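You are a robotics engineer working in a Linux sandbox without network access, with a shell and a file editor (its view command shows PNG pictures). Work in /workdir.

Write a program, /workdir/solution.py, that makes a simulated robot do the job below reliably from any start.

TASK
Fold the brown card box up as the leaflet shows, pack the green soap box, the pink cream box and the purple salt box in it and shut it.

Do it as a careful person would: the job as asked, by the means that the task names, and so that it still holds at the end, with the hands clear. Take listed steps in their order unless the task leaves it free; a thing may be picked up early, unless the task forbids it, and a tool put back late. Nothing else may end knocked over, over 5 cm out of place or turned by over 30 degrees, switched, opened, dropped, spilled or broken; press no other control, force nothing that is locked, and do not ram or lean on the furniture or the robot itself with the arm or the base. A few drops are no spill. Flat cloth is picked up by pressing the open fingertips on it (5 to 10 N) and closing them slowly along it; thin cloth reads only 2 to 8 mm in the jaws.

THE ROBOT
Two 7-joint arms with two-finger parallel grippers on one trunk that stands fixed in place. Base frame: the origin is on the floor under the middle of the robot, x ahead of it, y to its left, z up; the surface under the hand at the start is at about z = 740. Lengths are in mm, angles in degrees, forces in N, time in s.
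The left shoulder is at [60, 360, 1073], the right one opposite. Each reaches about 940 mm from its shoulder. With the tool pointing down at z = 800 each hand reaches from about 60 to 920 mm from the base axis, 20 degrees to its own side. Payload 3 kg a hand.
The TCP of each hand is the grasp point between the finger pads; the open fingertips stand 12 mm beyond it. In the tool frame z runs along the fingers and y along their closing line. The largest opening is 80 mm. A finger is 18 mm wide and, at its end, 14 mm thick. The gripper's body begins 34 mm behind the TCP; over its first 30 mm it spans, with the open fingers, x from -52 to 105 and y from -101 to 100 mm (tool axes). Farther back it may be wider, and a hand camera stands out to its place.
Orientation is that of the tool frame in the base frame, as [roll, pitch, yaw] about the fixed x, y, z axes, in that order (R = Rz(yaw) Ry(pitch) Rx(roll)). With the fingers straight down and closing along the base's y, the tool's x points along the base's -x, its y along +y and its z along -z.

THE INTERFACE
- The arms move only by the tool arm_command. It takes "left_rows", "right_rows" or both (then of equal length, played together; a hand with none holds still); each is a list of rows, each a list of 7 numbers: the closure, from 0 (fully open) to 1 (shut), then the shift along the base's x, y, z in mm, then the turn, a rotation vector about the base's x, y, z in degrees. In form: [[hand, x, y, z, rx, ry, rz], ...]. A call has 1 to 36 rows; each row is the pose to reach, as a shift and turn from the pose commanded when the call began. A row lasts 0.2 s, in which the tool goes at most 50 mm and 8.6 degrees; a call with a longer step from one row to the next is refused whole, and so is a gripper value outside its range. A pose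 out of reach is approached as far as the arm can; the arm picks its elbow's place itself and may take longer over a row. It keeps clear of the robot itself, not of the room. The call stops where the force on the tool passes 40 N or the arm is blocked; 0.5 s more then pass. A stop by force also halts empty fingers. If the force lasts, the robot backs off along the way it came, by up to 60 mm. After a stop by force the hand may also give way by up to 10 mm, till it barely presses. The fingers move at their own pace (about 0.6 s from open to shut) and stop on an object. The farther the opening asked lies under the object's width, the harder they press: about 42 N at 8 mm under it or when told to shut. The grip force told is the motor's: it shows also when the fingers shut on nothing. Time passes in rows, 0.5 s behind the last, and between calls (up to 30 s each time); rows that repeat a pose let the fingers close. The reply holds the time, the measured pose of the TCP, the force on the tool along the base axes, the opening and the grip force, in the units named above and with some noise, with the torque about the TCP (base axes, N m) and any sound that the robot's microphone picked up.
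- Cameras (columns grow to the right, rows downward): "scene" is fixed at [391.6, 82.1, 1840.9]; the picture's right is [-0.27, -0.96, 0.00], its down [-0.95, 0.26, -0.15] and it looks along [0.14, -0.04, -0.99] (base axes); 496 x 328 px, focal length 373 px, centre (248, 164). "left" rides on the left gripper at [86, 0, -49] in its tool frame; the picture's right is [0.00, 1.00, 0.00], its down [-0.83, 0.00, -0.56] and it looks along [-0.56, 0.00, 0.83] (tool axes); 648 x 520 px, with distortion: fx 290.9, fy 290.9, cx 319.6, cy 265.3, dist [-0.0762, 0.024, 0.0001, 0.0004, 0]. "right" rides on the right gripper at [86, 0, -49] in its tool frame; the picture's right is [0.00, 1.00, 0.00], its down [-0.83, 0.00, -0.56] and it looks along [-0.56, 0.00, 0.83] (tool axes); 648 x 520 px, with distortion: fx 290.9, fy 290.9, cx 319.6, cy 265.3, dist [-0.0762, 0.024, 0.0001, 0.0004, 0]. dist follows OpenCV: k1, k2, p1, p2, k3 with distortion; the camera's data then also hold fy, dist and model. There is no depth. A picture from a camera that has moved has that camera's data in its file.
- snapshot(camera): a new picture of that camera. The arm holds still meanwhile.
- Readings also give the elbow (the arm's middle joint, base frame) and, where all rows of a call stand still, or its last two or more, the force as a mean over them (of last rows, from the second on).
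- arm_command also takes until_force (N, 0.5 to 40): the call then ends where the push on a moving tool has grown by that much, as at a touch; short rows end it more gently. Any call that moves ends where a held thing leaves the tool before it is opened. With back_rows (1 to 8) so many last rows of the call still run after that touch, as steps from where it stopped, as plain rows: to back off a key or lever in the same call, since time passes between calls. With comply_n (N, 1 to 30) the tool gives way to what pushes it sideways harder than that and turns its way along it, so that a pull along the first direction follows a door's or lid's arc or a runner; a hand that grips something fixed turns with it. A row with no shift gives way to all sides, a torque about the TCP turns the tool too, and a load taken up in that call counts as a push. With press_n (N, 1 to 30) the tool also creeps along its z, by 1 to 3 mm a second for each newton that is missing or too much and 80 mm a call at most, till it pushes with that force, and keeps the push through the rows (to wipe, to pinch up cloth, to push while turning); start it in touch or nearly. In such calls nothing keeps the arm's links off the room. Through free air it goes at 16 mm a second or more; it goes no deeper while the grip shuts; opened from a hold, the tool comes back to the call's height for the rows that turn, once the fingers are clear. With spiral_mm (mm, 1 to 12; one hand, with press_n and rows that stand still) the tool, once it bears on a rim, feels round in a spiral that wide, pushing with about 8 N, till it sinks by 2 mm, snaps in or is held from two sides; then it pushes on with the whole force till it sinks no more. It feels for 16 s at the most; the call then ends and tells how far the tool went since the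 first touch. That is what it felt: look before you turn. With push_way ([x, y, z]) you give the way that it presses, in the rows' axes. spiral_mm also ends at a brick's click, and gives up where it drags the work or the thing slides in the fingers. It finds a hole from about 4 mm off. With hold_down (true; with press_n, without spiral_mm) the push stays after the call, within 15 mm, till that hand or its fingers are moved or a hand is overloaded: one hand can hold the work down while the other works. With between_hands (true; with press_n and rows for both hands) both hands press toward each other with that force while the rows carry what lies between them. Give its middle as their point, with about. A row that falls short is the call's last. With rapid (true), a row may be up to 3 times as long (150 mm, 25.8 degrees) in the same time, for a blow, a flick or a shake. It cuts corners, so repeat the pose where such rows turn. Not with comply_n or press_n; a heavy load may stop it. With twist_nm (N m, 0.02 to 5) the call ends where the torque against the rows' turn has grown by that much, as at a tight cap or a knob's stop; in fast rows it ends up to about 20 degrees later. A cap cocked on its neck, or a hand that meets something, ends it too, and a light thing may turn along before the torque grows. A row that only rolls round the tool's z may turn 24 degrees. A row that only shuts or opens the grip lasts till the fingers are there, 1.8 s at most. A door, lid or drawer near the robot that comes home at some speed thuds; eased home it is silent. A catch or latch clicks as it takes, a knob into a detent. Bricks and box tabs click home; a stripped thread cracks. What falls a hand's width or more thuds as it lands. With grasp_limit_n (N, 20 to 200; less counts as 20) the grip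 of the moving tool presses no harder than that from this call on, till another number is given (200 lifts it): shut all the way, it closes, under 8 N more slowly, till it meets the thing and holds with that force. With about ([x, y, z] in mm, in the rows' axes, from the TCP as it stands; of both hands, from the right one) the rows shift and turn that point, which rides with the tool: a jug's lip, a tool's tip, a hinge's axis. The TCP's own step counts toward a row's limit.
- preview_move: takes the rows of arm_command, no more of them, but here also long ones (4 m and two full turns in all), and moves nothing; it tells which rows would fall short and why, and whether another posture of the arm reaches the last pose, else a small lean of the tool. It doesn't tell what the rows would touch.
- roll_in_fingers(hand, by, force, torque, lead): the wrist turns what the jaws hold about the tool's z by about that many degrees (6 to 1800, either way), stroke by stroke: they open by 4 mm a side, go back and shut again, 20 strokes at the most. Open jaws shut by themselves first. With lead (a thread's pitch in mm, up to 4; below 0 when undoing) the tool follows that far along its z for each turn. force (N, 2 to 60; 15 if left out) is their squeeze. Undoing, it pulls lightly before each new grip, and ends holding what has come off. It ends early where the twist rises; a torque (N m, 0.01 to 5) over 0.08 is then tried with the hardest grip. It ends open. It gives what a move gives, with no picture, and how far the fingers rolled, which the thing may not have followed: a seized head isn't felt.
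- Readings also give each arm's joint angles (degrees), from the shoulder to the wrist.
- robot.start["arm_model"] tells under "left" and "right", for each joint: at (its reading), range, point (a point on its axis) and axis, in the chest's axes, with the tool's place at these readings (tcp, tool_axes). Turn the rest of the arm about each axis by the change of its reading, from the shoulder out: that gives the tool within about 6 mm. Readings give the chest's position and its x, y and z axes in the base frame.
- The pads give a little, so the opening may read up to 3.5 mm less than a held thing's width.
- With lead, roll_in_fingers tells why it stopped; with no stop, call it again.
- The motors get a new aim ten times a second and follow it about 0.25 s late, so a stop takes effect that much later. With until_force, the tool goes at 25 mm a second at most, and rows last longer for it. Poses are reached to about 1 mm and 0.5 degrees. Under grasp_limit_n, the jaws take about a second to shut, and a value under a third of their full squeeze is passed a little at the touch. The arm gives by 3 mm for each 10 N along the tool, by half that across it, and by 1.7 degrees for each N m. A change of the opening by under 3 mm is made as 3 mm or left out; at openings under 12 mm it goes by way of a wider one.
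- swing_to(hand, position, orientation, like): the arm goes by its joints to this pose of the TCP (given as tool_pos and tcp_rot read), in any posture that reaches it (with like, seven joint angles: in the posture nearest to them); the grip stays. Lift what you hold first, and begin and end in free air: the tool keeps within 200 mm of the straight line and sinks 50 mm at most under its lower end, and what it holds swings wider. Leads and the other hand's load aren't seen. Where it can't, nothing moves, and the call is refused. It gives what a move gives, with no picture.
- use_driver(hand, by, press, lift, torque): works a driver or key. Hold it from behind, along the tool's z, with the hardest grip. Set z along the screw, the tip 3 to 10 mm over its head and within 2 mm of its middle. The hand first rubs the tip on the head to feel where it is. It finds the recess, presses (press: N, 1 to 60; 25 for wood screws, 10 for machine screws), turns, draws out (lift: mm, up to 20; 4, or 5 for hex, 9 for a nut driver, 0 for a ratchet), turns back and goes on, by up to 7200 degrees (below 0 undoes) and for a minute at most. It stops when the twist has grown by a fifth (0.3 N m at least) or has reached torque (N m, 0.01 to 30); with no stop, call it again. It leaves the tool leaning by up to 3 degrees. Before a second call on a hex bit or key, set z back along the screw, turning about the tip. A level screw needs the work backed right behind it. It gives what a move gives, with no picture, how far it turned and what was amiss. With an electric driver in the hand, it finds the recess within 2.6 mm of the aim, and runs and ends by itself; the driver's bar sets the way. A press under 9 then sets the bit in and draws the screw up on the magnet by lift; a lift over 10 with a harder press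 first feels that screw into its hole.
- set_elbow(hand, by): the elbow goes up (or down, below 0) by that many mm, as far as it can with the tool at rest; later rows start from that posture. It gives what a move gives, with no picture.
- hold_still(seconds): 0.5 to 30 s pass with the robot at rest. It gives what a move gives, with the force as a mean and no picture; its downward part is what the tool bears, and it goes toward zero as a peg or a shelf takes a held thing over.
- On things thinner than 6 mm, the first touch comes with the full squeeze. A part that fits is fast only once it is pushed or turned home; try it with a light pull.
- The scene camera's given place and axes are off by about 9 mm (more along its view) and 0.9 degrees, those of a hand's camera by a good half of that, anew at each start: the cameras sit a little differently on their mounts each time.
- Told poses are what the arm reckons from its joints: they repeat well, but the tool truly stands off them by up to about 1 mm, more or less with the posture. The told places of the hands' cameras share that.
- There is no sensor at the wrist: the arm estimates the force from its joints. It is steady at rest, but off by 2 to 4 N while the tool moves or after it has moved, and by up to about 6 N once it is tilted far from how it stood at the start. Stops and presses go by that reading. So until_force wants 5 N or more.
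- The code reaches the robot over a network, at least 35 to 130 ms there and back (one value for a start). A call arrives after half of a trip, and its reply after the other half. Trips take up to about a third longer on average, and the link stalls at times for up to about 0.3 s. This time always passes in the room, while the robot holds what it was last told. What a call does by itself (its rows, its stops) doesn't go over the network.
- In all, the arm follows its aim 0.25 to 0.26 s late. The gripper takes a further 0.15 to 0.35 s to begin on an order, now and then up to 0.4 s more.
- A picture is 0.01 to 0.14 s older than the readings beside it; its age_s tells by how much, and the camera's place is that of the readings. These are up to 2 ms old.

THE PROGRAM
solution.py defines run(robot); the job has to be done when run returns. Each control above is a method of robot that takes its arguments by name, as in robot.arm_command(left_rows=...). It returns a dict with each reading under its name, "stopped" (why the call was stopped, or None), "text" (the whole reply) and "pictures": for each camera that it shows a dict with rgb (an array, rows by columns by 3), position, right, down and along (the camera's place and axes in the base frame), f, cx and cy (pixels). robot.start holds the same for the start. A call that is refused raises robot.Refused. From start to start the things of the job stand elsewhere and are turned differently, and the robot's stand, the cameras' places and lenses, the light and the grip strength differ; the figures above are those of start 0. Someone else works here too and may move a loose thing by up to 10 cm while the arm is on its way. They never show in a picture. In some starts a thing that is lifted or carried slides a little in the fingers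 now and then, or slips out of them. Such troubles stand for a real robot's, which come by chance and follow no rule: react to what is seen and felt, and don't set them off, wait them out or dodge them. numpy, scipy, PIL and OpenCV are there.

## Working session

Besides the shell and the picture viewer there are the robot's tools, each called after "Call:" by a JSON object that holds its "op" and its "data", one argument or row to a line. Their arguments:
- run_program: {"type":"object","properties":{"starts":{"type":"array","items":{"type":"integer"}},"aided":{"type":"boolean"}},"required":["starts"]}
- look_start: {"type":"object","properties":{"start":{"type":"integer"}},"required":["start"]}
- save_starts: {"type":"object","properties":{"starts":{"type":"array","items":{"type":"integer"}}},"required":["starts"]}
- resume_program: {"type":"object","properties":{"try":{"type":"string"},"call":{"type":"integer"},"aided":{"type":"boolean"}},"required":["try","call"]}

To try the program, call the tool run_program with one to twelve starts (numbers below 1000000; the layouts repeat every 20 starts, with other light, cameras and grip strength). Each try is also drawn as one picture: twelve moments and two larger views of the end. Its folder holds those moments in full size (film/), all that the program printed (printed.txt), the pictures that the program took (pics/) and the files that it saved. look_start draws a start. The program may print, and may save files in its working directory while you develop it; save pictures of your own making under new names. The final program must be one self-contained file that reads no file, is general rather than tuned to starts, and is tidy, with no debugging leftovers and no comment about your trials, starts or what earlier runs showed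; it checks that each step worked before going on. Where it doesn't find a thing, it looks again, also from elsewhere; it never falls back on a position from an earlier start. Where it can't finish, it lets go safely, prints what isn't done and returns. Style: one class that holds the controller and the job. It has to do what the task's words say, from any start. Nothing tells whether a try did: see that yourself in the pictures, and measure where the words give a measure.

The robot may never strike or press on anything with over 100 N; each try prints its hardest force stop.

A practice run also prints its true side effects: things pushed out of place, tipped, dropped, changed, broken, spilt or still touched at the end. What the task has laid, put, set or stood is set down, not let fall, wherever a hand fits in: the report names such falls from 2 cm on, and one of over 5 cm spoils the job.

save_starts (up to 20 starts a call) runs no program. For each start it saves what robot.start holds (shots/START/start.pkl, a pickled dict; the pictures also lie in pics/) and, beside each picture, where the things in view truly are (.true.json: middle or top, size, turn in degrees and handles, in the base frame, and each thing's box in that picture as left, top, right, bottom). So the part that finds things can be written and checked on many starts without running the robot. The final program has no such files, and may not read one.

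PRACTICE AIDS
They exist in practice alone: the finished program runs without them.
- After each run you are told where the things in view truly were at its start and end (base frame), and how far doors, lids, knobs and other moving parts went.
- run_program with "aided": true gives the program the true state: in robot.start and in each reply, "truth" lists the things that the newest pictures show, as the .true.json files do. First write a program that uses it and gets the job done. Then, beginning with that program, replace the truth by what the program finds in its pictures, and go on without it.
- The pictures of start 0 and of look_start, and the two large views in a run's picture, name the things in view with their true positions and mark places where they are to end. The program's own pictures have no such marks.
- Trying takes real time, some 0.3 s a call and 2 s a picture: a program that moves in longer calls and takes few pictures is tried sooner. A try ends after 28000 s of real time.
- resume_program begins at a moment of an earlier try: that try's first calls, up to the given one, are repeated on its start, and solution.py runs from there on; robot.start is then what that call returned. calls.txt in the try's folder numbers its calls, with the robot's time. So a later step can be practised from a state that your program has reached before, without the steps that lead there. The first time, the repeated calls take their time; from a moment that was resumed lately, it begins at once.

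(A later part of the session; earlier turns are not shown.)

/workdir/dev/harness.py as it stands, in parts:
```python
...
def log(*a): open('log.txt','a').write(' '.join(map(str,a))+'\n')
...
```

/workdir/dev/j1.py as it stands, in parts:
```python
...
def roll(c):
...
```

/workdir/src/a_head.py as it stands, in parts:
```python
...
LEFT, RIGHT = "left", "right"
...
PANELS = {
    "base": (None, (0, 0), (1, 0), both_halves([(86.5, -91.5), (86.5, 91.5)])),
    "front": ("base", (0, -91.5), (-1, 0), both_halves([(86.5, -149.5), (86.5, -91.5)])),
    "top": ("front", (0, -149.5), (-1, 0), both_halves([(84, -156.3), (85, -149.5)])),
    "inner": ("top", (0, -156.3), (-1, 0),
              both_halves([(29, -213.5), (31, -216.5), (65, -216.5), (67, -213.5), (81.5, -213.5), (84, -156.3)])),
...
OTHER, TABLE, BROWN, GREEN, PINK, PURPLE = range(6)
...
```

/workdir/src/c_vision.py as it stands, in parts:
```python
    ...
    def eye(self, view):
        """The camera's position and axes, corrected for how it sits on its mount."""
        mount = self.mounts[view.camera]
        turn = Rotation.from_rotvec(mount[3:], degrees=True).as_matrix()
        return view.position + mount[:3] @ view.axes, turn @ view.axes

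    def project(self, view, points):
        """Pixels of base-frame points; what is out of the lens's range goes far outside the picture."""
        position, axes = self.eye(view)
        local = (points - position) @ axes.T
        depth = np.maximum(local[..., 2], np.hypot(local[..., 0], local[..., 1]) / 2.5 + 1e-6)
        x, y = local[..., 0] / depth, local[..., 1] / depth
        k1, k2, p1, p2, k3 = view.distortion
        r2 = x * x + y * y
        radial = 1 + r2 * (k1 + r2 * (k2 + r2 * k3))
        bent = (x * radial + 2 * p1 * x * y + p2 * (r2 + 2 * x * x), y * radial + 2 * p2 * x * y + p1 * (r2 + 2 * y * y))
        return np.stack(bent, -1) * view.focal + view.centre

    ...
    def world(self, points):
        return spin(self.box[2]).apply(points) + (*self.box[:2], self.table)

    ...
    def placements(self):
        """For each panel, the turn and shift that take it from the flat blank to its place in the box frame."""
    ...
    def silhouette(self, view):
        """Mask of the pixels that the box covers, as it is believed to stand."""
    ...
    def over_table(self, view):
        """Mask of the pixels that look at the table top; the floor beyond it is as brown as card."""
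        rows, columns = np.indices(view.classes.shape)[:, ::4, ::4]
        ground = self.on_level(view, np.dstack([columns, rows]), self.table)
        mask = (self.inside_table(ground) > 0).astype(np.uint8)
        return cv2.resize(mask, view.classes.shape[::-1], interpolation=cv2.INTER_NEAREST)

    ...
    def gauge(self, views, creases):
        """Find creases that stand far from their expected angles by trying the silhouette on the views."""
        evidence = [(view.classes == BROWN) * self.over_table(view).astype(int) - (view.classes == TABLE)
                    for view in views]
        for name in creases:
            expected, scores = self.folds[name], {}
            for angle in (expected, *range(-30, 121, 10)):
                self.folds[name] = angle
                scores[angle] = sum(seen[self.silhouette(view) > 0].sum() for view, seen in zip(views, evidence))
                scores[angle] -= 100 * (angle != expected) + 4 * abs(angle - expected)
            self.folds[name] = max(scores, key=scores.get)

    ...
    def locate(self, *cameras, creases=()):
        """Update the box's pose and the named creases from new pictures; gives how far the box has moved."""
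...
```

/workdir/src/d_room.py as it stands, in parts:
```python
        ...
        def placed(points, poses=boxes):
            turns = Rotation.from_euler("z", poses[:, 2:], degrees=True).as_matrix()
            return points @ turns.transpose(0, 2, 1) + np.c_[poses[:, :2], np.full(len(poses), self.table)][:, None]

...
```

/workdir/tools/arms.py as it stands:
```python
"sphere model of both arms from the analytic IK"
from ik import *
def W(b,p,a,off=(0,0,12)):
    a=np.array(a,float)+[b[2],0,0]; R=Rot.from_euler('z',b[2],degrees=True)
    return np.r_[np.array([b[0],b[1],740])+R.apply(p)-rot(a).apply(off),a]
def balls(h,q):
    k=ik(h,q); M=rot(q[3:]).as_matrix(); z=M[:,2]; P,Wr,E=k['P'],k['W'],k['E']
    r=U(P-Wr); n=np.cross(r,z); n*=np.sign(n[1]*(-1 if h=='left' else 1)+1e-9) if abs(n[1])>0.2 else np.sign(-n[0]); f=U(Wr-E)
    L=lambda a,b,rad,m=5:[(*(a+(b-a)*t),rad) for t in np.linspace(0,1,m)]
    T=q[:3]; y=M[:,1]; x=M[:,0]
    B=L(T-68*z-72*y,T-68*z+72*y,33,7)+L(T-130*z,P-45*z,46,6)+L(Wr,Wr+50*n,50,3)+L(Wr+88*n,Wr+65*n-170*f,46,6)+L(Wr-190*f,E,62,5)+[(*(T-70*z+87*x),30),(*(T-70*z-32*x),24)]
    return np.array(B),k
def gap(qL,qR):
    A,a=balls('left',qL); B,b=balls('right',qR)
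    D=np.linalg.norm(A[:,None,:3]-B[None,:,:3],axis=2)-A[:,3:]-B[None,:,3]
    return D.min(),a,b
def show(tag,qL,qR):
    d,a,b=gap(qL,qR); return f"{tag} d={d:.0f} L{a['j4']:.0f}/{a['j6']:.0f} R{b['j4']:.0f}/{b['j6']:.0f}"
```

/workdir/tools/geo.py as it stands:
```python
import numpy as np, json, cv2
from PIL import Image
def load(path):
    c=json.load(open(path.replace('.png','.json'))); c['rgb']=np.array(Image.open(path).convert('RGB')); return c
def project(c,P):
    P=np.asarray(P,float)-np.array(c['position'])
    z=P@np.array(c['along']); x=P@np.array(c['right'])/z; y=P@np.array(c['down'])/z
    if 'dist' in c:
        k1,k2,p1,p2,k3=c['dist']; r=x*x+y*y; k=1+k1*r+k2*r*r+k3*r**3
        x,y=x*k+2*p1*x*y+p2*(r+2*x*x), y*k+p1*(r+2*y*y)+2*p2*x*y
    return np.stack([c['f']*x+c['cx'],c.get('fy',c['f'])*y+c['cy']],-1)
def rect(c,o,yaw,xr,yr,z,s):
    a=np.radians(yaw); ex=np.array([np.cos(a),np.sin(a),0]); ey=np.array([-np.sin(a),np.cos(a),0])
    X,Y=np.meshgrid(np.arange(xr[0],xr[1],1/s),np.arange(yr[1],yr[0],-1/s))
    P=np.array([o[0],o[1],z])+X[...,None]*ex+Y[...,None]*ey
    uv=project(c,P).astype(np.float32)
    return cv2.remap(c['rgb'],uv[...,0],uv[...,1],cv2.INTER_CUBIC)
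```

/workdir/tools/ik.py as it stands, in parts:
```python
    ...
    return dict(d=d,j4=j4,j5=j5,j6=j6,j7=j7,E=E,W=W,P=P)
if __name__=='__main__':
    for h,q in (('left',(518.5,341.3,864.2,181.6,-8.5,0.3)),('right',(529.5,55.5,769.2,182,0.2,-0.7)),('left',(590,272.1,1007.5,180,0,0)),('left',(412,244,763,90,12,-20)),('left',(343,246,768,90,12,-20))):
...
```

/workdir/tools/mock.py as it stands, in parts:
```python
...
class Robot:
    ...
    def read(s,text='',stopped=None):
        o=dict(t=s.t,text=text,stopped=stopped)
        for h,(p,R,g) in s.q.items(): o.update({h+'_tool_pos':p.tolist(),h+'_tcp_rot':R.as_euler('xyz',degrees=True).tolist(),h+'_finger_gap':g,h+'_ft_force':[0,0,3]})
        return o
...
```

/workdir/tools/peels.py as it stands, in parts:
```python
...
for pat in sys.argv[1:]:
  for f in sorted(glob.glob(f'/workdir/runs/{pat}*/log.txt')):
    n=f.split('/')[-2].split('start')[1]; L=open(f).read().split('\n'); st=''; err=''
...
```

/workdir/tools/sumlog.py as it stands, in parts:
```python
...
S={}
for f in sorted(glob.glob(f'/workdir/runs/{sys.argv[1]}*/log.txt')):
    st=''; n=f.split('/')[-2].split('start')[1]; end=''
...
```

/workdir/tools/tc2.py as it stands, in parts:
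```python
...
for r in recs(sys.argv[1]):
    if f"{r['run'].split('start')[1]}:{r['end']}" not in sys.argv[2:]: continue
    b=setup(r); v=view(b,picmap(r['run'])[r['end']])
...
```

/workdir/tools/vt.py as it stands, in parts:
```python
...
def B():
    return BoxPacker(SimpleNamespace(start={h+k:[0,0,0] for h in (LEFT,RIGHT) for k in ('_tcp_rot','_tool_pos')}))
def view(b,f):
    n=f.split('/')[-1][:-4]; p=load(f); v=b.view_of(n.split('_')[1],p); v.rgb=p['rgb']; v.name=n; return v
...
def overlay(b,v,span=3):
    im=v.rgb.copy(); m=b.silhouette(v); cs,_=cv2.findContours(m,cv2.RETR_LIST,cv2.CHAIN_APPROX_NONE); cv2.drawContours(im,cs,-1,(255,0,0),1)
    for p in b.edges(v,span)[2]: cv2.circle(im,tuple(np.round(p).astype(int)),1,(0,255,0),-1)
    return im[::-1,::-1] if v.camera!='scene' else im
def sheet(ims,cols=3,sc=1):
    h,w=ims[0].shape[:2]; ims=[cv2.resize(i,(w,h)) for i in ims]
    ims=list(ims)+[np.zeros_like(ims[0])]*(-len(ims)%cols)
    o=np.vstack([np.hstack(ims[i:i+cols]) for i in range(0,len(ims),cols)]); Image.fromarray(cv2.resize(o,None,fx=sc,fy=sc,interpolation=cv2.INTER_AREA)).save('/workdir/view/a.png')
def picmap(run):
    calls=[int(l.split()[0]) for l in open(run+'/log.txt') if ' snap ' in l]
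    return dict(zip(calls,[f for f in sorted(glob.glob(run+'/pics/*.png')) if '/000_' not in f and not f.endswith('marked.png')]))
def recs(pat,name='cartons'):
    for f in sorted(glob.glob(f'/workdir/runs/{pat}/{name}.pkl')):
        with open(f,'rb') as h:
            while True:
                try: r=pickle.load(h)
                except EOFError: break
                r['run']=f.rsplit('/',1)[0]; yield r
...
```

```bash
cd /workdir/tools; cat > fk.py <<'EOF'
"gap between the arms from logged joints"
import pickle,json,glob,sys,re,numpy as np
from scipy.spatial.transform import Rotation as Rot
M=pickle.load(open('/workdir/shots/4/start.pkl','rb'))['arm_model']
nm=['palm']*7+['flange']*6+['wrist']*3+['brkt']*6+['fore']*5+['cam','back']
def fk(h,q):
    m=M[h]; R=np.eye(3); t=np.zeros(3); P=[]; A=[]
    for p,a,at,v in zip(m['point'],m['axis'],m['at'],q):
        p=np.array(p); a=np.array(a); P.append(R@p+t+[0,0,1073]); A.append(R@a)
        r=Rot.from_rotvec(a*(v-at),degrees=True).as_matrix(); t=t+R@(p-r@p); R=R@r
    return np.array(P),np.array(A),R@m['tcp']+t+[0,0,1073],R@np.array(m['tool_axes']).T
def balls(h,q):
    P,A,T,X=fk(h,q); x,y,z=X.T; Wr,E=P[5],P[3]; n=A[5]*np.sign(M[h]['axis'][5][1])*(-1 if h=='left' else 1); f=(Wr-E)/np.linalg.norm(Wr-E); F=T-206.8*z
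    L=lambda a,b,rad,m=5:[(*(a+(b-a)*t),rad) for t in np.linspace(0,1,m)]
    return np.array(L(T-68*z-72*y,T-68*z+72*y,33,7)+L(T-130*z,F-45*z,46,6)+L(Wr,Wr+50*n,50,3)+L(Wr+88*n,Wr+65*n-170*f,46,6)+L(Wr-190*f,E,62,5)+[(*(T-70*z+87*x),30),(*(T-70*z-32*x),24)])
def gap(a,b):
    A,B=balls('left',a),balls('right',b); D=np.linalg.norm(A[:,None,:3]-B[None,:,:3],axis=2)-A[:,3:]-B[None,:,3]; i,j=np.unravel_index(D.argmin(),D.shape)
    return D.min(),nm[i],nm[j]
if __name__=='__main__':
  lim=float(sys.argv[2])
  for run in sorted(glob.glob(f'/workdir/runs/{sys.argv[1]}*')):
    J={j[0]:j[1:] for j in map(json.loads,open(run+'/joints.txt'))}; st=''; W={}
    for l in open(run+'/log.txt'):
        if l.startswith('---'): st=l[4:].split(' (')[0].replace('the ','')
        elif l[0].isdigit() and int(l.split()[0]) in J:
            n=int(l.split()[0]); g=gap(*J[n])
            if g[0]<W.get(st,(lim,))[0]: W[st]=(*g,n,l.split()[2])
    print(run.split('start')[1],' | '.join(f"{k[-14:]} {v[0]:.0f} {v[1]}/{v[2]} #{v[3]}" for k,v in W.items()))
EOF
python fk.py 049 30
```

```text
21 ise first side 18 brkt/flange #22 |  far front ear 29 palm/palm #84 | near front ear 16 brkt/flange #92 | ift front wall 26 brkt/palm #101 |  inner wall in 19 brkt/palm #111 |  near back ear 20 palm/palm #125 | d far back ear -7 brkt/flange #133 | fold near wing -2 brkt/brkt #229 | fold flap 13 palm/back #254
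22 ise first side 22 brkt/flange #22 |  far front ear 29 palm/palm #61 | near front ear 28 palm/palm #68 |  near back ear 17 palm/palm #104 | d far back ear -4 brkt/flange #112 | green soap box 21 brkt/flange #146 | fold near wing 1 brkt/brkt #198 | fold flap 13 palm/back #223
23 se second side 23 brkt/brkt #53 |  far front ear 28 palm/palm #61 | near front ear 22 brkt/flange #68 |  near back ear 20 palm/palm #102 | d far back ear -2 brkt/flange #111 | fold near wing 1 brkt/brkt #197 | fold flap 16 palm/back #223
24 ise first side -1 brkt/flange #22
25 ise first side 18 brkt/brkt #22 | se second side 12 brkt/flange #53 |  far front ear 27 palm/palm #61 | near front ear 25 palm/palm #68 |  near back ear 19 palm/palm #104 | d far back ear -4 brkt/flange #113 | green soap box 20 brkt/flange #152 | fold near wing 18 brkt/brkt #205 | fold far wing 28 brkt/flange #217 | fold flap 12 palm/back #228
26 ise first side 17 brkt/flange #22 | se second side 23 brkt/brkt #53 |  far front ear 27 palm/palm #62 | near front ear 18 brkt/flange #68 | ift front wall 28 brkt/palm #78 |  inner wall in 22 brkt/palm #88 |  near back ear 21 palm/palm #106 | d far back ear 0 brkt/flange #113 | green soap box 18 brkt/flange #147 | fold near wing 4 brkt/brkt #198 | fold flap 18 palm/back #246
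27 ise first side -8 brkt/flange #48
30 se second side 18 brkt/flange #53 |  far front ear 27 palm/palm #62 | near front ear 28 palm/palm #68 |  near back ear 20 palm/palm #105 | d far back ear -0 brkt/flange #113 | green soap box 19 brkt/flange #146 | fold near wing 23 brkt/brkt #198 | fold far wing 30 brkt/flange #212 | fold flap 15 palm/back #223
31 ise first side 3 brkt/flange #22 |  far front ear 28 palm/palm #62 | near front ear 13 brkt/flange #69 | ift front wall 17 brkt/palm #78 |  inner wall in 13 brkt/palm #110 |  near back ear 17 palm/palm #125 | d far back ear 3 brkt/flange #135 | fold near wing -4 brkt/brkt #230 | fold far wing 20 brkt/flange #246 | fold flap -0 brkt/brkt #256
33 ise first side -8 brkt/flange #18
37 se second side 29 palm/back #55 |  far front ear 27 palm/palm #61 | near front ear 27 palm/palm #68 |  near back ear 21 palm/palm #104 | d far back ear 2 brkt/flange #111 | green soap box 20 brkt/flange #145
39 ise first side 11 brkt/flange #22 | se second side 29 palm/back #55 |  far front ear 26 palm/palm #61 | near front ear 27 palm/palm #69 |  near back ear 20 palm/palm #127 | d far back ear 1 brkt/flange #136 | green soap box 19 brkt/flange #170 | fold near wing 4 brkt/brkt #224
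```

```bash
cd /workdir; sed -n '/fold the far back ear/,/fold the back wall/p' runs/049_start21/log.txt | cut -c1-170; for n in 22 23 25 26 30 31; do sed -n '/fold the near wing/,/fold the far wing/p' runs/049_start$n/log.txt | grep "peel:714\|fold_up:732" | sed 's/green.*purple[^ ]*//' | cut -c1-150; done
```

```text
--- fold the far back ear (call 128)
   PLAN None slack 83
129 [219] fold_back_ear:860 R 0.5,-88.0,15.3 F-4,-7,20 g9.2 
130 [220] inspect:615 L 0.3,190.0,149.2 F-1,-1,-0 g79.6 R 0.3,-88.7,15.2 F-4,-7,20 g9.2 
131 [220] locate:446 snap left
   LOCATE moved 0.2 530.6,205.3,-16.9 err 1.6,0.1,-0.3 beF -15/-15 0.2s
132 [225] fold_back_ear:862 L 54.4,59.3,35.5 F-1,-2,1 g0.0 R 0.2,-88.1,15.1 F-3,-5,19 g9.2 beF=160 
133 [228] fold_back_ear:863 R 0.3,-88.0,15.0 F-2,-4,18 g9.2 
134 [230] fold_back_ear:864 L 53.7,117.0,99.1 F-1,-3,-0 g0.0 R 0.4,-88.0,15.0 F-3,-5,20 g9.2 beF=90 
135 [231] inspect:615 L 0.1,190.5,148.8 F-1,-1,-1 g79.6 R 0.0,-88.6,14.9 F-3,-5,19 g9.2 
136 [231] locate:446 snap left
   LOCATE moved 0.1 531.1,205.8,-16.9 err 1.4,0.3,-0.0 beF 84/90 0.2s
--- fold the back wall (call 136)
200 [354] peel:714 L -124.3,289.4,39.7 F-8,3,-1 g0.0 R 6.5,162.3,3.5 F7,-2,15 g75.1 brown@535,-121,741,-3,0  wN=34 lid=3 
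201 [358] fold_up:732 L -55.1,287.7,15.6 F0,-0,4 g0.0 R 0.2,162.6,3.3 F3,-3,16 g75.7 brown@528,-123,742,-6,0  wN=159 lid=0 
200 [355] peel:714 L -122.6,289.3,39.9 F-7,4,-3 g0.0 R 4.6,161.6,3.5 F8,-2,14 g74.9 brown@547,-141,741,-3,0  wN=38 lid=2 
201 [360] fold_up:732 L -55.1,286.9,14.6 F-1,-2,2 g0.0 R -1.2,162.4,3.0 F7,-2,15 g74.9 pink@552,-179,754,176,0 wN=165 lid=0 
206 [353] peel:714 L -124.6,289.7,38.8 F-9,4,1 g0.0 R 5.2,163.3,4.2 F6,-1,16 g75.3 brown@543,-140,741,-2,0  wN=31 lid=4 
207 [357] fold_up:732 L -55.0,287.1,15.8 F1,-3,7 g0.0 R -0.0,163.5,3.8 F5,-1,16 g75.2 brown@537,-143,742,-5,0  wN=159 lid=0 beN=88 
201 [360] peel:714 L -124.2,289.6,39.8 F-7,3,-1 g0.0 R 4.6,161.8,3.4 F5,-5,16 g74.8 brown@547,-141,741,-3,0  wN=33 lid=4 
202 [364] fold_up:732 L -54.7,287.8,16.0 F-0,-3,5 g0.0 R -0.3,161.5,3.0 F4,-4,15 g74.6 brown@539,-143,742,-6,0  wN=157 lid=0 
200 [339] peel:714 L -124.1,290.0,39.9 F-11,6,-0 g0.0 R 3.7,161.9,3.5 F6,-1,17 g75.5 brown@545,-141,741,-3,0  wN=34 lid=3 
201 [343] fold_up:732 L -55.2,287.2,15.4 F-3,-1,6 g0.0 R -1.8,162.4,3.1 F4,0,18 g75.5 brown@543,-142,742,-4,0  wN=164 lid=0 
234 [378] peel:714 L -120.9,288.1,40.2 F-1,-1,0 g0.0 R 5.3,162.0,3.3 F4,-1,20 g75.2 brown@511,-202,742,14,0 pink@529,-238,754,-166,0 purple@540,-165,7
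235 [384] fold_up:732 L -56.6,287.3,14.4 F-5,-1,7 g0.0 R 1.3,162.2,3.3 F4,-0,19 g75.2 wN=166 
```

```bash
cd /workdir/tools; cat > t6.py <<'EOF'
from arms import *
def g(b,L,R):
    d,a,bb=gap(W(b,*L),W(b,*R)); return d,a['d']
near=[((x,288,z),(90,21,0)) for x,z in((-150,0),(-150,85),(-120,40),(-120,85),(-55,15))]
far=[((-x,y,z),a) for (x,y,z),a in near]
flap=[((0,390,0),(180,0,0)),((0,345,40),(180,0,0)),((0,385,110),(135,0,0)),((0,340,150),(90,5,0))]
for HL in (((0,163,4),(270,4,0)),((0,172,4),(270,10,0))):
  print(HL)
  for x,y in ((440,-260),(540,-330),(540,-260),(540,-140),(600,-140),(600,-220)):
    o=f'{x},{y}: '
    for yaw in (-30,-20,-10,0,10):
        b=(x,y,yaw); r=[np.array([g(b,L,HL) for L in S]) for S in (near,far,flap)]
        o+=f" [{yaw}] "+'/'.join(f'{v[:,0].min():.0f}' for v in r)+f" L{max(v[:,1].max() for v in r):.0f}"
    print(o)
EOF
python t6.py; cat t4.py | head -30
```

```text
((0, 163, 4), (270, 4, 0))
440,-260:  [-30] 26/23/33 L713 [-20] 4/24/30 L653 [-10] -2/24/28 L592 [0] 29/22/33 L535 [10] 15/43/33 L510
540,-330:  [-30] 18/38/20 L833 [-20] -0/39/12 L769 [-10] -17/28/12 L704 [0] -31/6/20 L642 [10] -43/-18/31 L583
540,-260:  [-30] 29/28/31 L801 [-20] 11/29/22 L739 [-10] -7/32/19 L676 [0] -26/30/23 L614 [10] 17/10/33 L557
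540,-140:  [-30] 36/18/24 L756 [-20] 27/21/33 L699 [-10] 7/21/28 L640 [0] 8/21/26 L580 [10] 36/20/31 L524
600,-140:  [-30] 42/14/21 L813 [-20] 25/23/31 L755 [-10] 5/24/22 L695 [0] -2/25/18 L634 [10] 14/25/22 L574
600,-220:  [-30] 34/28/30 L839 [-20] 17/29/23 L779 [-10] 1/32/16 L715 [0] -19/34/17 L653 [10] 7/16/26 L592
((0, 172, 4), (270, 10, 0))
440,-260:  [-30] -2/39/7 L713 [-20] -23/34/-6 L653 [-10] -43/16/-4 L592 [0] 25/-6/15 L535 [10] 26/21/17 L510
540,-330:  [-30] 3/27/3 L833 [-20] -18/20/-7 L769 [-10] -30/2/-3 L704 [0] -33/-24/15 L642 [10] -54/-45/19 L583
540,-260:  [-30] 19/44/21 L801 [-20] -2/41/7 L739 [-10] -24/26/2 L676 [0] -42/4/10 L614 [10] -1/-20/30 L557
540,-140:  [-30] 46/34/32 L756 [-20] 22/37/32 L699 [-10] -1/37/19 L640 [0] -6/37/14 L580 [10] 32/34/21 L524
600,-140:  [-30] 46/31/32 L813 [-20] 24/39/31 L755 [-10] 2/40/17 L695 [0] -11/41/12 L634 [10] 10/28/17 L574
600,-220:  [-30] 32/42/28 L839 [-20] 14/46/16 L779 [-10] -9/38/7 L715 [0] -29/20/8 L653 [10] 6/-3/22 L592
from vt import *
S=pickle.load(open('/workdir/view/states.pkl','rb'))
for name,st in S.items():
    b=B(); b.__dict__.update(st); out=f'{name[9:]:3s} {b.box.round()}'; t=time.time()
    b.folds['side',NEAR]=b.folds['side',FAR]=0
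    for tag,stn,f in (('W',WALL_STATION,{('side',NEAR if b.box[2]>-15 else FAR):87}),('En',EAR_STATIONS[NEAR],{('side',1):90,('side',-1):90,'front':90,'top':90,'inner':90,('front ear',1):90,('front ear',-1):90}),('Ef',EAR_STATIONS[FAR],{}),('T',TIPPING_STATION,{('back ear',1):90,('back ear',-1):90}),('L',LID_STATION,{})):
        b.folds.update(f)
        if tag=='L': b.cartons={}
        p=b.plan(stn); stay=p is None
        if stay: p=b.box
        out+=f" | {tag} {'=' if stay else p.astype(int)} s{b.slack(p[None],stn)[0]:.0f}"; b.box=p.astype(float)
    print(out,f'{time.time()-t:.1f}')
```

```bash
cd /workdir/tools; cat > t6.py <<'EOF'
from arms import *
import itertools
def g(b,L,R):
    d,a,bb=gap(W(b,*L),W(b,*R)); return d
def near(t,y): return [((x,y,z),(90,t,0)) for x,z in((-150,0),(-150,70),(-120,40),(-110,70),(-55,15))]
R=[]
for tl,tr,xr in itertools.product((10,21,30),(-4,0,4),(0,25)):
    o=f'L{tl} R{tr} x{xr}:'
    for x,y in ((460,-240),(540,-140),(500,-60),(520,50)):
        o+=' |'+' '.join(f"{min(g((x,y,yaw),L,((xr,163,4),(270,tr,0))) for L in near(tl,292)):3.0f}" for yaw in (-30,-20,-10,0,10))
    print(o)
EOF
python t6.py
```

```text
L10 R-4 x0: | -6 -13 -19 -24 -51 | -6 -17 -28 -38 -49 | -7 -14 -18 -26  -1 |-25 -18 -24 -20  -2
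L10 R-4 x25: | -9 -13 -16 -35 -59 |-12 -21 -28 -36 -45 | -4 -15 -28 -40   1 | -2  -8 -22 -30   2
L10 R0 x0: |  0 -10 -19 -28 -60 |  4  -9 -22 -35 -48 | -0  -5 -10 -21   2 |-17 -10 -12 -12   2
L10 R0 x25: | -3 -10 -16 -39 -66 | -2 -13 -23 -32 -43 |  9  -5 -20 -34   9 |  4   5 -11 -22   7
L10 R4 x0: |  2 -13 -27 -37 -73 | 13  -3 -19 -35 -50 | 10   3  -4 -19   3 | -6  -0  -2  -6   6
L10 R4 x25: | -2 -12 -20 -51 -72 |  7  -7 -19 -30 -40 | 20   4 -13 -31  11 | 13  17  -2 -15  11
L21 R-4 x0: | 18  14  15  60  49 | 11  12   2   7  45 | -2  -2  -5  -9  58 | -8  -8  -9 -11  33
L21 R-4 x25: | 27  16   5  55  44 | 29  19   4  -4  42 | 14  14  11   5  54 |  6   7   5   2  31
L21 R0 x0: | 32  17  17  56  41 | 25  25   8  13  47 | 13  13  11   8  62 |  8   9   8   7  38
L21 R0 x25: | 34  19   5  53  40 | 41  28  10  -1  45 | 28  28  25  19  59 | 21  21  20  17  36
L21 R4 x0: | 35  13   8  46  31 | 40  31  11  12  47 | 30  30  28  25  63 | 25  26  25  24  42
L21 R4 x25: | 35  17  -2  48  37 | 51  33  13  -1  48 | 42  42  33  29  62 | 36  37  36  33  40
L30 R-4 x0: | 36  33  29  72  62 | 34  32  30  27  57 | 28  27  26  60  70 | 26  26  26  27  56
L30 R-4 x25: | 49  46  40  68  57 | 47  45  41  37  54 | 38  37  34  68  67 | 35  35  34  33  62
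L30 R0 x0: | 52  50  46  69  53 | 50  49  47  45  59 | 45  45  44  74  74 | 43  44  44  45  71
L30 R0 x25: | 64  54  49  66  52 | 62  61  47  46  57 | 54  53  51  73  71 | 52  51  51  50  69
L30 R4 x0: | 69  54  55  58  42 | 67  66  54  56  59 | 63  62  62  81  76 | 60  62  62  63  77
L30 R4 x25: | 71  52  42  60  47 | 78  69  51  45  60 | 71  70  68  76  74 | 69  69  68  68  74
```

```bash
cd /workdir/tools; cat > t6.py <<'EOF'
from arms import *
def g(b,L,R):
    d,a,bb=gap(W(b,*L),W(b,*R)); return d,a['d'],bb['d']
near=[((x,y,z),(90,t,0)) for x,y,z,t in((-150,290,0,21),(-150,290,80,21),(-120,290,40,21),(-120,290,80,21),(-55,290,15,21),(-60,340,120,18),(0,340,150,5))]
for y in (-140,-100,-60,-20,20,60,100):
    o=f'y{y:4d}:'
    for x in (440,480,520,560,600):
        o+=' |'
        for yaw in (-25,-15,-5):
            r=np.array([g((x,y,yaw),L,((0,163,4),(270,4,0))) for L in near]); o+=f"{r[:,0].min():3.0f}{'<' if r[:,1].min()<250 else '>' if r[:,1:].max()>700 else ' '}"
    print(o)
EOF
python t6.py; cd ..; grep -A12 "lay the lid out" runs/049_start37/log.txt | cut -c1-200 | tail -8
```

```text
y-140: | 30  27  45  | 33  27  28  | 37  21  18  | 38  18  14  | 36  17  -3 
y-100: | 26  24  55< | 29  28  25  | 33  30  25  | 36  25  21  | 40  22   2 
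y -60: | 24  23  64< | 27  25  23  | 29  29  26  | 33  32  14  | 36  28   9 
y -20: | 23  22  22< | 25  24  22< | 27  26  25  | 30  30  23  | 32  34  15 
y  20: | 22  22  23< | 23  23  22< | 25  25  23  | 27  28  27  | 30> 31> 22 
y  60: | 22  22  23< | 22  22  22< | 24  24  23  | 25> 26> 25  | 27> 29> 29>
y 100: | 22  22  24< | 22  22  22  | 23> 23> 22  | 24> 24> 24> | 26> 27> 27>
181 [304] locate:451 snap scene
   LOCATE LOST 485.6,122.7,-18.8 err 0.2,-0.6,0.5 back 28/30 0.9s
   TROUBLE the box is not seen where it was
182 [306] lift_off:595 L -187.0,284.9,242.3 F-0,3,-1 g79.6 
183 [307] lift_off:596 L -186.9,284.9,242.2 F-0,2,-1 g79.6 
184 [308] lift_off:595 R -0.7,-89.4,164.3 F1,-1,-2 g39.5 
185 [309] lift_off:596 R -0.7,-89.3,164.3 F1,-1,-2 g39.5 
186 [310] pinch:650 L -186.7,284.9,218.1 F-1,2,-1 g79.6 
```

```bash
cd /workdir/tools; cat > tl.py <<'EOF'
"replay locates: tl.py RUN [start:end ...] (all: table of margins)"
from vt import *
class R(BoxPacker):
    def look(s,c):
        if s.q and s.q[0].endswith(c+'.png'): v=view(s,s.q.pop(0))
        else: raise KeyError
        s.V.append(v); return v
    def agrees(s,views):
        seen = np.concatenate([view.classes[cv2.erode(s.silhouette(view), np.ones((7, 7))) > 0] for view in views])
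        s.info.append(f"n{s.last} bare {(seen==TABLE).sum()/max(1,(seen==BROWN).sum()):.4f}"); s.ims=[overlay(s,v) for v in views]; return super().agrees(views)
    def fit(s,*a,**k):
        s.last=super().fit(*a,**k); s.ims=[overlay(s,v) for v in a[0]]; s.ns.append(s.last); return s.last
def replay(r):
    b=R(SimpleNamespace(start={h+k:[0,0,0] for h in (LEFT,RIGHT) for k in ('_tcp_rot','_tool_pos')})); b.__dict__.update(r['st'])
    P=picmap(r['run']); b.q=[f for n,f in P.items() if r['st']['n']<n<=r['end']]; b.V=[]; b.info=[]; b.ns=[]
    try: b.res=f"{b.locate(*r['cams'],creases=r['creases']):.1f}"
    except (RuntimeError,KeyError): b.res='LOST'
    return b
if __name__=='__main__':
    ims=[]
    for r in recs(sys.argv[1],'looks'):
        key=f"{r['run'].split('start')[1]}:{r['end']}"
        if key not in sys.argv[2:] and 'all' not in sys.argv: continue
        b=replay(r); e=b.box-r['true'] if r['true'] is not None else None
        print(key,b.res,b.ns,b.info,e,[f"{k} {b.folds[k]:.0f}/{r['tf'].get(k,999):.0f}" for k in r['creases']])
        if 'all' not in sys.argv: ims+=b.ims[-1:]
    if ims: sheet(ims,2,0.9)
EOF
grep -B3 LOST ../runs/049_start3[17]/log.txt | grep snap; python tl.py '049*' 37:181 31:$(grep -B1 LOST ../runs/049_start31/log.txt | head -1 | cut -d' ' -f1)
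```

```text
../runs/049_start31/log.txt-203 [333] locate:446 snap right
../runs/049_start31/log.txt-204 [333] locate:451 snap scene
../runs/049_start31/log.txt-205 [333] locate:451 snap scene
../runs/049_start37/log.txt-179 [304] locate:446 snap right
../runs/049_start37/log.txt-180 [304] locate:451 snap scene
../runs/049_start37/log.txt-181 [304] locate:451 snap scene
../runs/049_start37/log.txt-188 [311] locate:446 snap right
../runs/049_start37/log.txt-189 [311] locate:451 snap scene
../runs/049_start37/log.txt-190 [311] locate:451 snap scene
../runs/049_start37/log.txt-197 [318] locate:446 snap right
../runs/049_start37/log.txt-198 [318] locate:451 snap scene
../runs/049_start37/log.txt-199 [318] locate:451 snap scene
31:205 LOST [114, 113, 114, 115, 114, 182, 114, 114] ['n113 bare 0.0154', 'n114 bare 0.0154', 'n114 bare 0.0154'] [ 0.7 -0.9  0.1] ['back 29/30']
37:181 LOST [119, 106, 121, 119, 106, 182, 119, 106] ['n106 bare 0.0391', 'n106 bare 0.0391', 'n106 bare 0.0391'] [-0.  -0.7  0.5] ['back 28/30']
```

View /workdir/view/a.png

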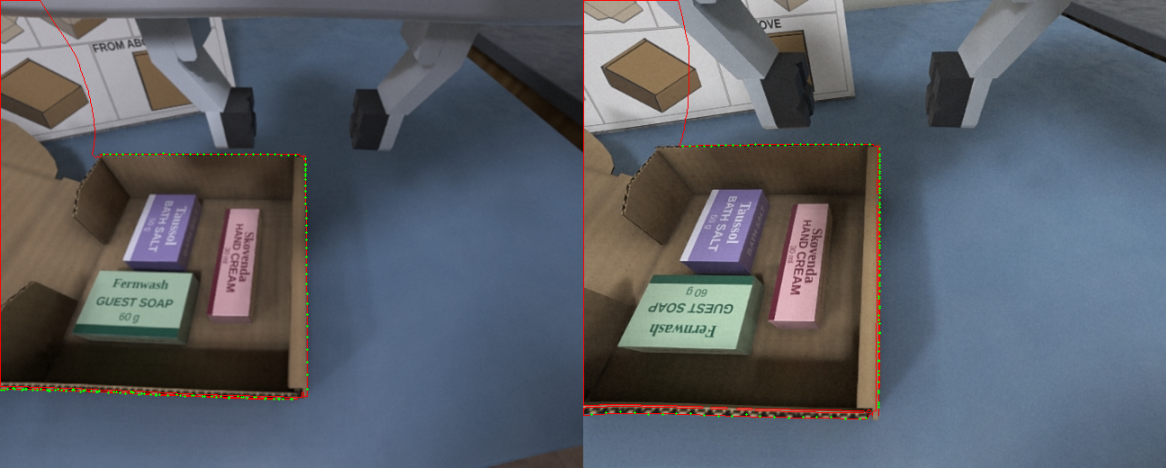

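```bash
cd /workdir; python - <<'EOF'
p='src/c_vision.py'; s=open(p).read()
s=s.replace("        r2 = x * x + y * y\n","        r2 = np.minimum(x * x + y * y, 2.6)\n")
open(p,'w').write(s)
import json,glob
for n in (21,31,37,39,24): print(json.load(open(f'runs/049_start{n}/pics/000_right.json'))['dist'])
EOF
cd tools; python tl.py '04[89]*' all > /tmp/tl.txt; wc -l /tmp/tl.txt; python - <<'EOF'
import re
R=[]
for l in open('/tmp/tl.txt'):
    m=re.findall(r"n(\d+) bare ([\d.]+)",l); R.append((len(m),int(m[0][0]) if m else 0,float(m[0][1]) if m else 9,l.strip()[:150]))
print('multi',[r[3] for r in R if r[0]!=1])
for r in sorted(R,key=lambda r:-r[2])[:6]: print(r[3])
print()
for r in sorted(R,key=lambda r:r[1])[:6]: print(r[3])
EOF
```

```text
[-0.0762, 0.024, 0.0001, 0.0004, 0]
[-0.0762, 0.024, 0.0001, 0.0004, 0]
[-0.0762, 0.024, 0.0001, 0.0004, 0]
[-0.0762, 0.024, 0.0001, 0.0004, 0]
[-0.0762, 0.024, 0.0001, 0.0004, 0]
418 /tmp/tl.txt
multi ["31:205 LOST [114, 113, 114, 115, 114, 182, 114, 114] ['n113 bare 0.0154', 'n114 bare 0.0154', 'n114 bare 0.0154'] [ 0.7 -0.9  0.1] ['back 29/30']", "31:214 2.2 [112, 111, 114, 114, 110, 183, 113, 111] ['n111 bare 0.0150', 'n110 bare 0.0150', 'n111 bare 0.0149'] [-1.5 -0.9 -0.1] ['back 90/30']", "37:181 LOST [119, 106, 121, 119, 106, 182, 119, 106] ['n106 bare 0.0391', 'n106 bare 0.0391', 'n106 bare 0.0391'] [-0.  -0.7  0.5] ['back 28/30']", "37:190 LOST [92, 93, 111, 114, 102, 79, 113, 94] ['n93 bare 0.0392', 'n102 bare 0.0389', 'n94 bare 0.0392'] [-0.  -0.7  0.5] ['back 28/30']", "37:199 LOST [117, 107, 120, 117, 104, 95, 117, 107] ['n107 bare 0.0391', 'n104 bare 0.0391', 'n107 bare 0.0391'] [-0.  -0.7  0.5] ['back 28/30']"]
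37:190 LOST [92, 93, 111, 114, 102, 79, 113, 94] ['n93 bare 0.0392', 'n102 bare 0.0389', 'n94 bare 0.0392'] [-0.  -0.7  0.5] ['back 28/30']
37:181 LOST [119, 106, 121, 119, 106, 182, 119, 106] ['n106 bare 0.0391', 'n106 bare 0.0391', 'n106 bare 0.0391'] [-0.  -0.7  0.5] ['back 28/30']
37:199 LOST [117, 107, 120, 117, 104, 95, 117, 107] ['n107 bare 0.0391', 'n104 bare 0.0391', 'n107 bare 0.0391'] [-0.  -0.7  0.5] ['back 28/30']
31:205 LOST [114, 113, 114, 115, 114, 182, 114, 114] ['n113 bare 0.0154', 'n114 bare 0.0154', 'n114 bare 0.0154'] [ 0.7 -0.9  0.1] ['back 29/30']
31:214 2.2 [112, 111, 114, 114, 110, 183, 113, 111] ['n111 bare 0.0150', 'n110 bare 0.0150', 'n111 bare 0.0149'] [-1.5 -0.9 -0.1] ['back 90/30']
37:33 2.1 [85, 81] ['n81 bare 0.0041'] [-1.   4.1  0.3] []

0:81 3.7 [69, 66] ['n66 bare 0.0000'] [-1.4  0.7  0.7] ['front 11/11']
37:121 2.6 [67, 67] ['n67 bare 0.0000'] [-2.   1.   0.3] []
25:232 1.0 [78, 71] ['n71 bare 0.0000'] [ 0.  -0.7 -0. ] ['flap 56/57']
8:127 3.5 [75, 74] ['n74 bare 0.0000'] [ 2.3 -0.5  0.1] []
31:103 1.9 [57, 75] ['n75 bare 0.0012'] [-0.8  0.  -0.7] ['front 22/19']
23:226 1.2 [77, 77] ['n77 bare 0.0000'] [ 0.9 -0.4 -0.1] ['flap 55/56']
```

```bash
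cd /workdir/tools; cat > t7.py <<'EOF'
from tl import *
r=[r for r in recs('049_start37','looks') if r['end']==181][0]
b=replay(r); v=b.V[0]; placed=b.placements(); print({k:round(x) for k,x in b.folds.items()})
for name,(_,_,_,o) in PANELS.items():
    t,s=placed[name]; P=b.world(np.c_[o,np.zeros(len(o))]@t.T+s); pos,ax=b.eye(v)
    if name in('lid','flap',('wing',1),('back ear',1)): print(name,b.project(v,P).round().tolist(),((P-pos)@ax[2]).round())
EOF
python t7.py
```

```text
{'base': 0, 'front': 90, 'top': 90, 'inner': 90, 'back': 28, 'lid': 0, 'flap': 0, ('side', -1): 90, ('front ear', -1): 90, ('back ear', -1): 87, ('wing', -1): 0, ('side', 1): 90, ('front ear', 1): 90, ('back ear', 1): 85, ('wing', 1): 0}
lid [[605.0, 320.0], [1004.0, 427.0], [1018.0, 183.0], [810.0, 73.0]] [227. 158.  66. 135.]
flap [[1005.0, 420.0], [1007.0, 411.0], [1022.0, 234.0], [1019.0, 191.0]] [155. 130.  56.  69.]
('back ear', 1) [[524.0, 304.0], [566.0, 354.0], [599.0, 315.0], [607.0, 282.0], [560.0, 246.0]] [250. 204. 183. 179. 217.]
('wing', 1) [[612.0, 321.0], [612.0, 338.0], [622.0, 355.0], [637.0, 369.0], [666.0, 388.0], [843.0, 446.0], [989.0, 421.0]] [225. 231. 234. 233. 230. 196. 160.]
```

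```bash
cd /workdir/tools; cat >> t7.py <<'EOF'
print()
for name,(_,_,_,o) in PANELS.items():
    t,s=placed[name]; c=np.array(o); d=np.linspace(c,np.roll(c,-1,0),8,endpoint=False).transpose(1,0,2).reshape(-1,2)
    px=b.project(v,b.world(np.c_[d,np.zeros(len(d))]@t.T+s)); m=np.zeros((520,648),np.uint8); cv2.fillPoly(m,[np.round(px*8).astype(np.int32)],1,shift=3)
    if m[450,620]: print(name,px.round().astype(int).tolist())
print(b.silhouette(v)[450,620],v.classes.shape)
m=b.silhouette(v); Image.fromarray(np.hstack([overlay(b,v),np.dstack([m*255]*3)[::-1,::-1]])).resize((900,360)).save('/workdir/view/a.png')
EOF
python t7.py | tail -n +6
```

```text
0 (520, 648)
```

```bash
cd /workdir/tools; cat >> t7.py <<'EOF'
e=cv2.erode(m,np.ones((7,7)))>0; im=COL[v.classes].copy(); im[e&(v.classes==TABLE)]=(255,255,0)
Image.fromarray(np.hstack([overlay(b,v),im[::-1,::-1]])).resize((1000,400)).save('/workdir/view/a.png')
EOF
python t7.py >/dev/null
```

```text
(no output)
```

View /workdir/view/a.png

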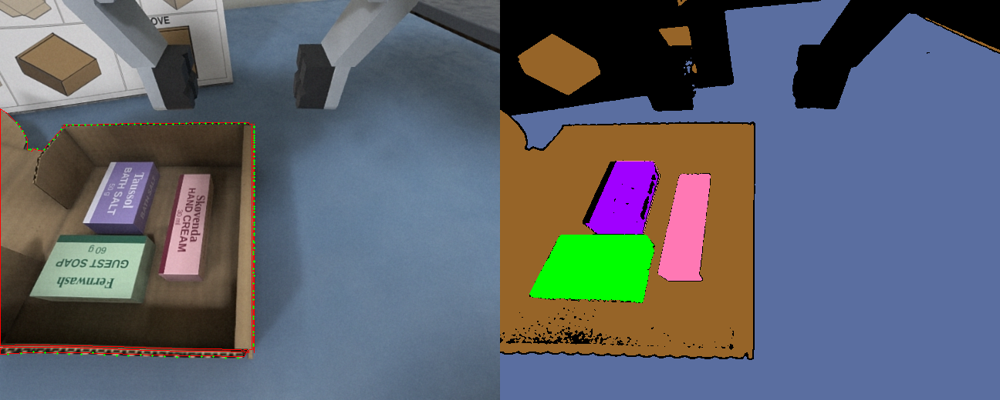

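```bash
cd /workdir; python - <<'EOF'
p='src/c_vision.py'; s=open(p).read()
old=s[s.index("        evidence = [(view.classes == BROWN) * self.over_table"):s.index("        for name in creases:\n            expected")]
new='''        evidence = []
        for view in views:  # card apart from the box, as drawn on the leaflet, does not count
            card = (view.classes == BROWN) & self.over_table(view)
            _, labels = cv2.connectedComponents(card)
            shares = np.bincount(labels[(card & self.silhouette(view)) > 0], minlength=labels.max() + 1)
            evidence.append((shares > 0.1 * shares.max())[labels] - 3.0 * (view.classes == TABLE))
'''
s=s.replace(old,new)
open(p,'w').write(s)
EOF
cd tools; cat > tls.py <<'EOF'
import re,sys,collections
R=[]; C=collections.defaultdict(list)
for l in open('/tmp/tl.txt'):
    m=re.findall(r"n(\d+) bare ([\d.]+)",l); R.append((len(m),int(m[0][0]) if m else 0,float(m[0][1]) if m else 9,l.strip()[:150]))
    for k,a,b in re.findall(r'''["']([^"]*?) (-?\d+)/(-?\d+)''',l.split(']',3)[-1]):
        if abs(int(a)-int(b))>9 and b!='999': C[k.strip("'[ ")].append(f"{l.split()[0]} {a}/{b}")
print('multi',[r[3] for r in R if r[0]!=1])
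for r in sorted(R,key=lambda r:-r[2])[:3]: print(r[3])
for r in sorted(R,key=lambda r:r[1])[:2]: print(r[3])
for k,v in C.items(): print(k[-18:],v[:12])
EOF
python tl.py '04[89]*' all > /tmp/tl.txt; python tls.py
```

```text
multi []
37:33 2.1 [85, 81] ['n81 bare 0.0041'] [-1.   4.1  0.3] []
30:33 1.2 [113, 120] ['n120 bare 0.0038'] [1.1 0.3 0.3] []
9:33 2.0 [161, 161] ['n161 bare 0.0035'] [ 1.1 -1.3  0.2] []
0:81 3.7 [69, 66] ['n66 bare 0.0000'] [-1.4  0.7  0.7] ['front 11/11']
37:121 2.6 [67, 67] ['n67 bare 0.0000'] [-2.   1.   0.3] []
('front ear', 1) ['0:65 73/83', '19:65 71/83', '8:65 72/84', '9:65 72/83', '21:88 72/84', '22:65 72/83', '23:65 72/83', '25:65 72/85', '26:65 72/84', '30:65 72/83', '31:65 72/83']
back ['0:239 85/74', '9:254 84/74', '21:271 84/74', '22:239 85/74', '23:239 85/74', '30:239 85/73']
, 'lid ['0:252 105/94', '9:267 109/94', '31:286 103/93']
('front ear', -1) ['8:72 75/85', '21:27 -15/0', '21:95 71/85', '22:72 73/83', '23:72 71/83', '25:72 72/83', '27:53 -15/0', '30:72 73/83', '37:72 71/83']
('side', -1) ['21:27 42/7', '27:53 43/8']
('back ear', -1) ['39:130 80/90']
```

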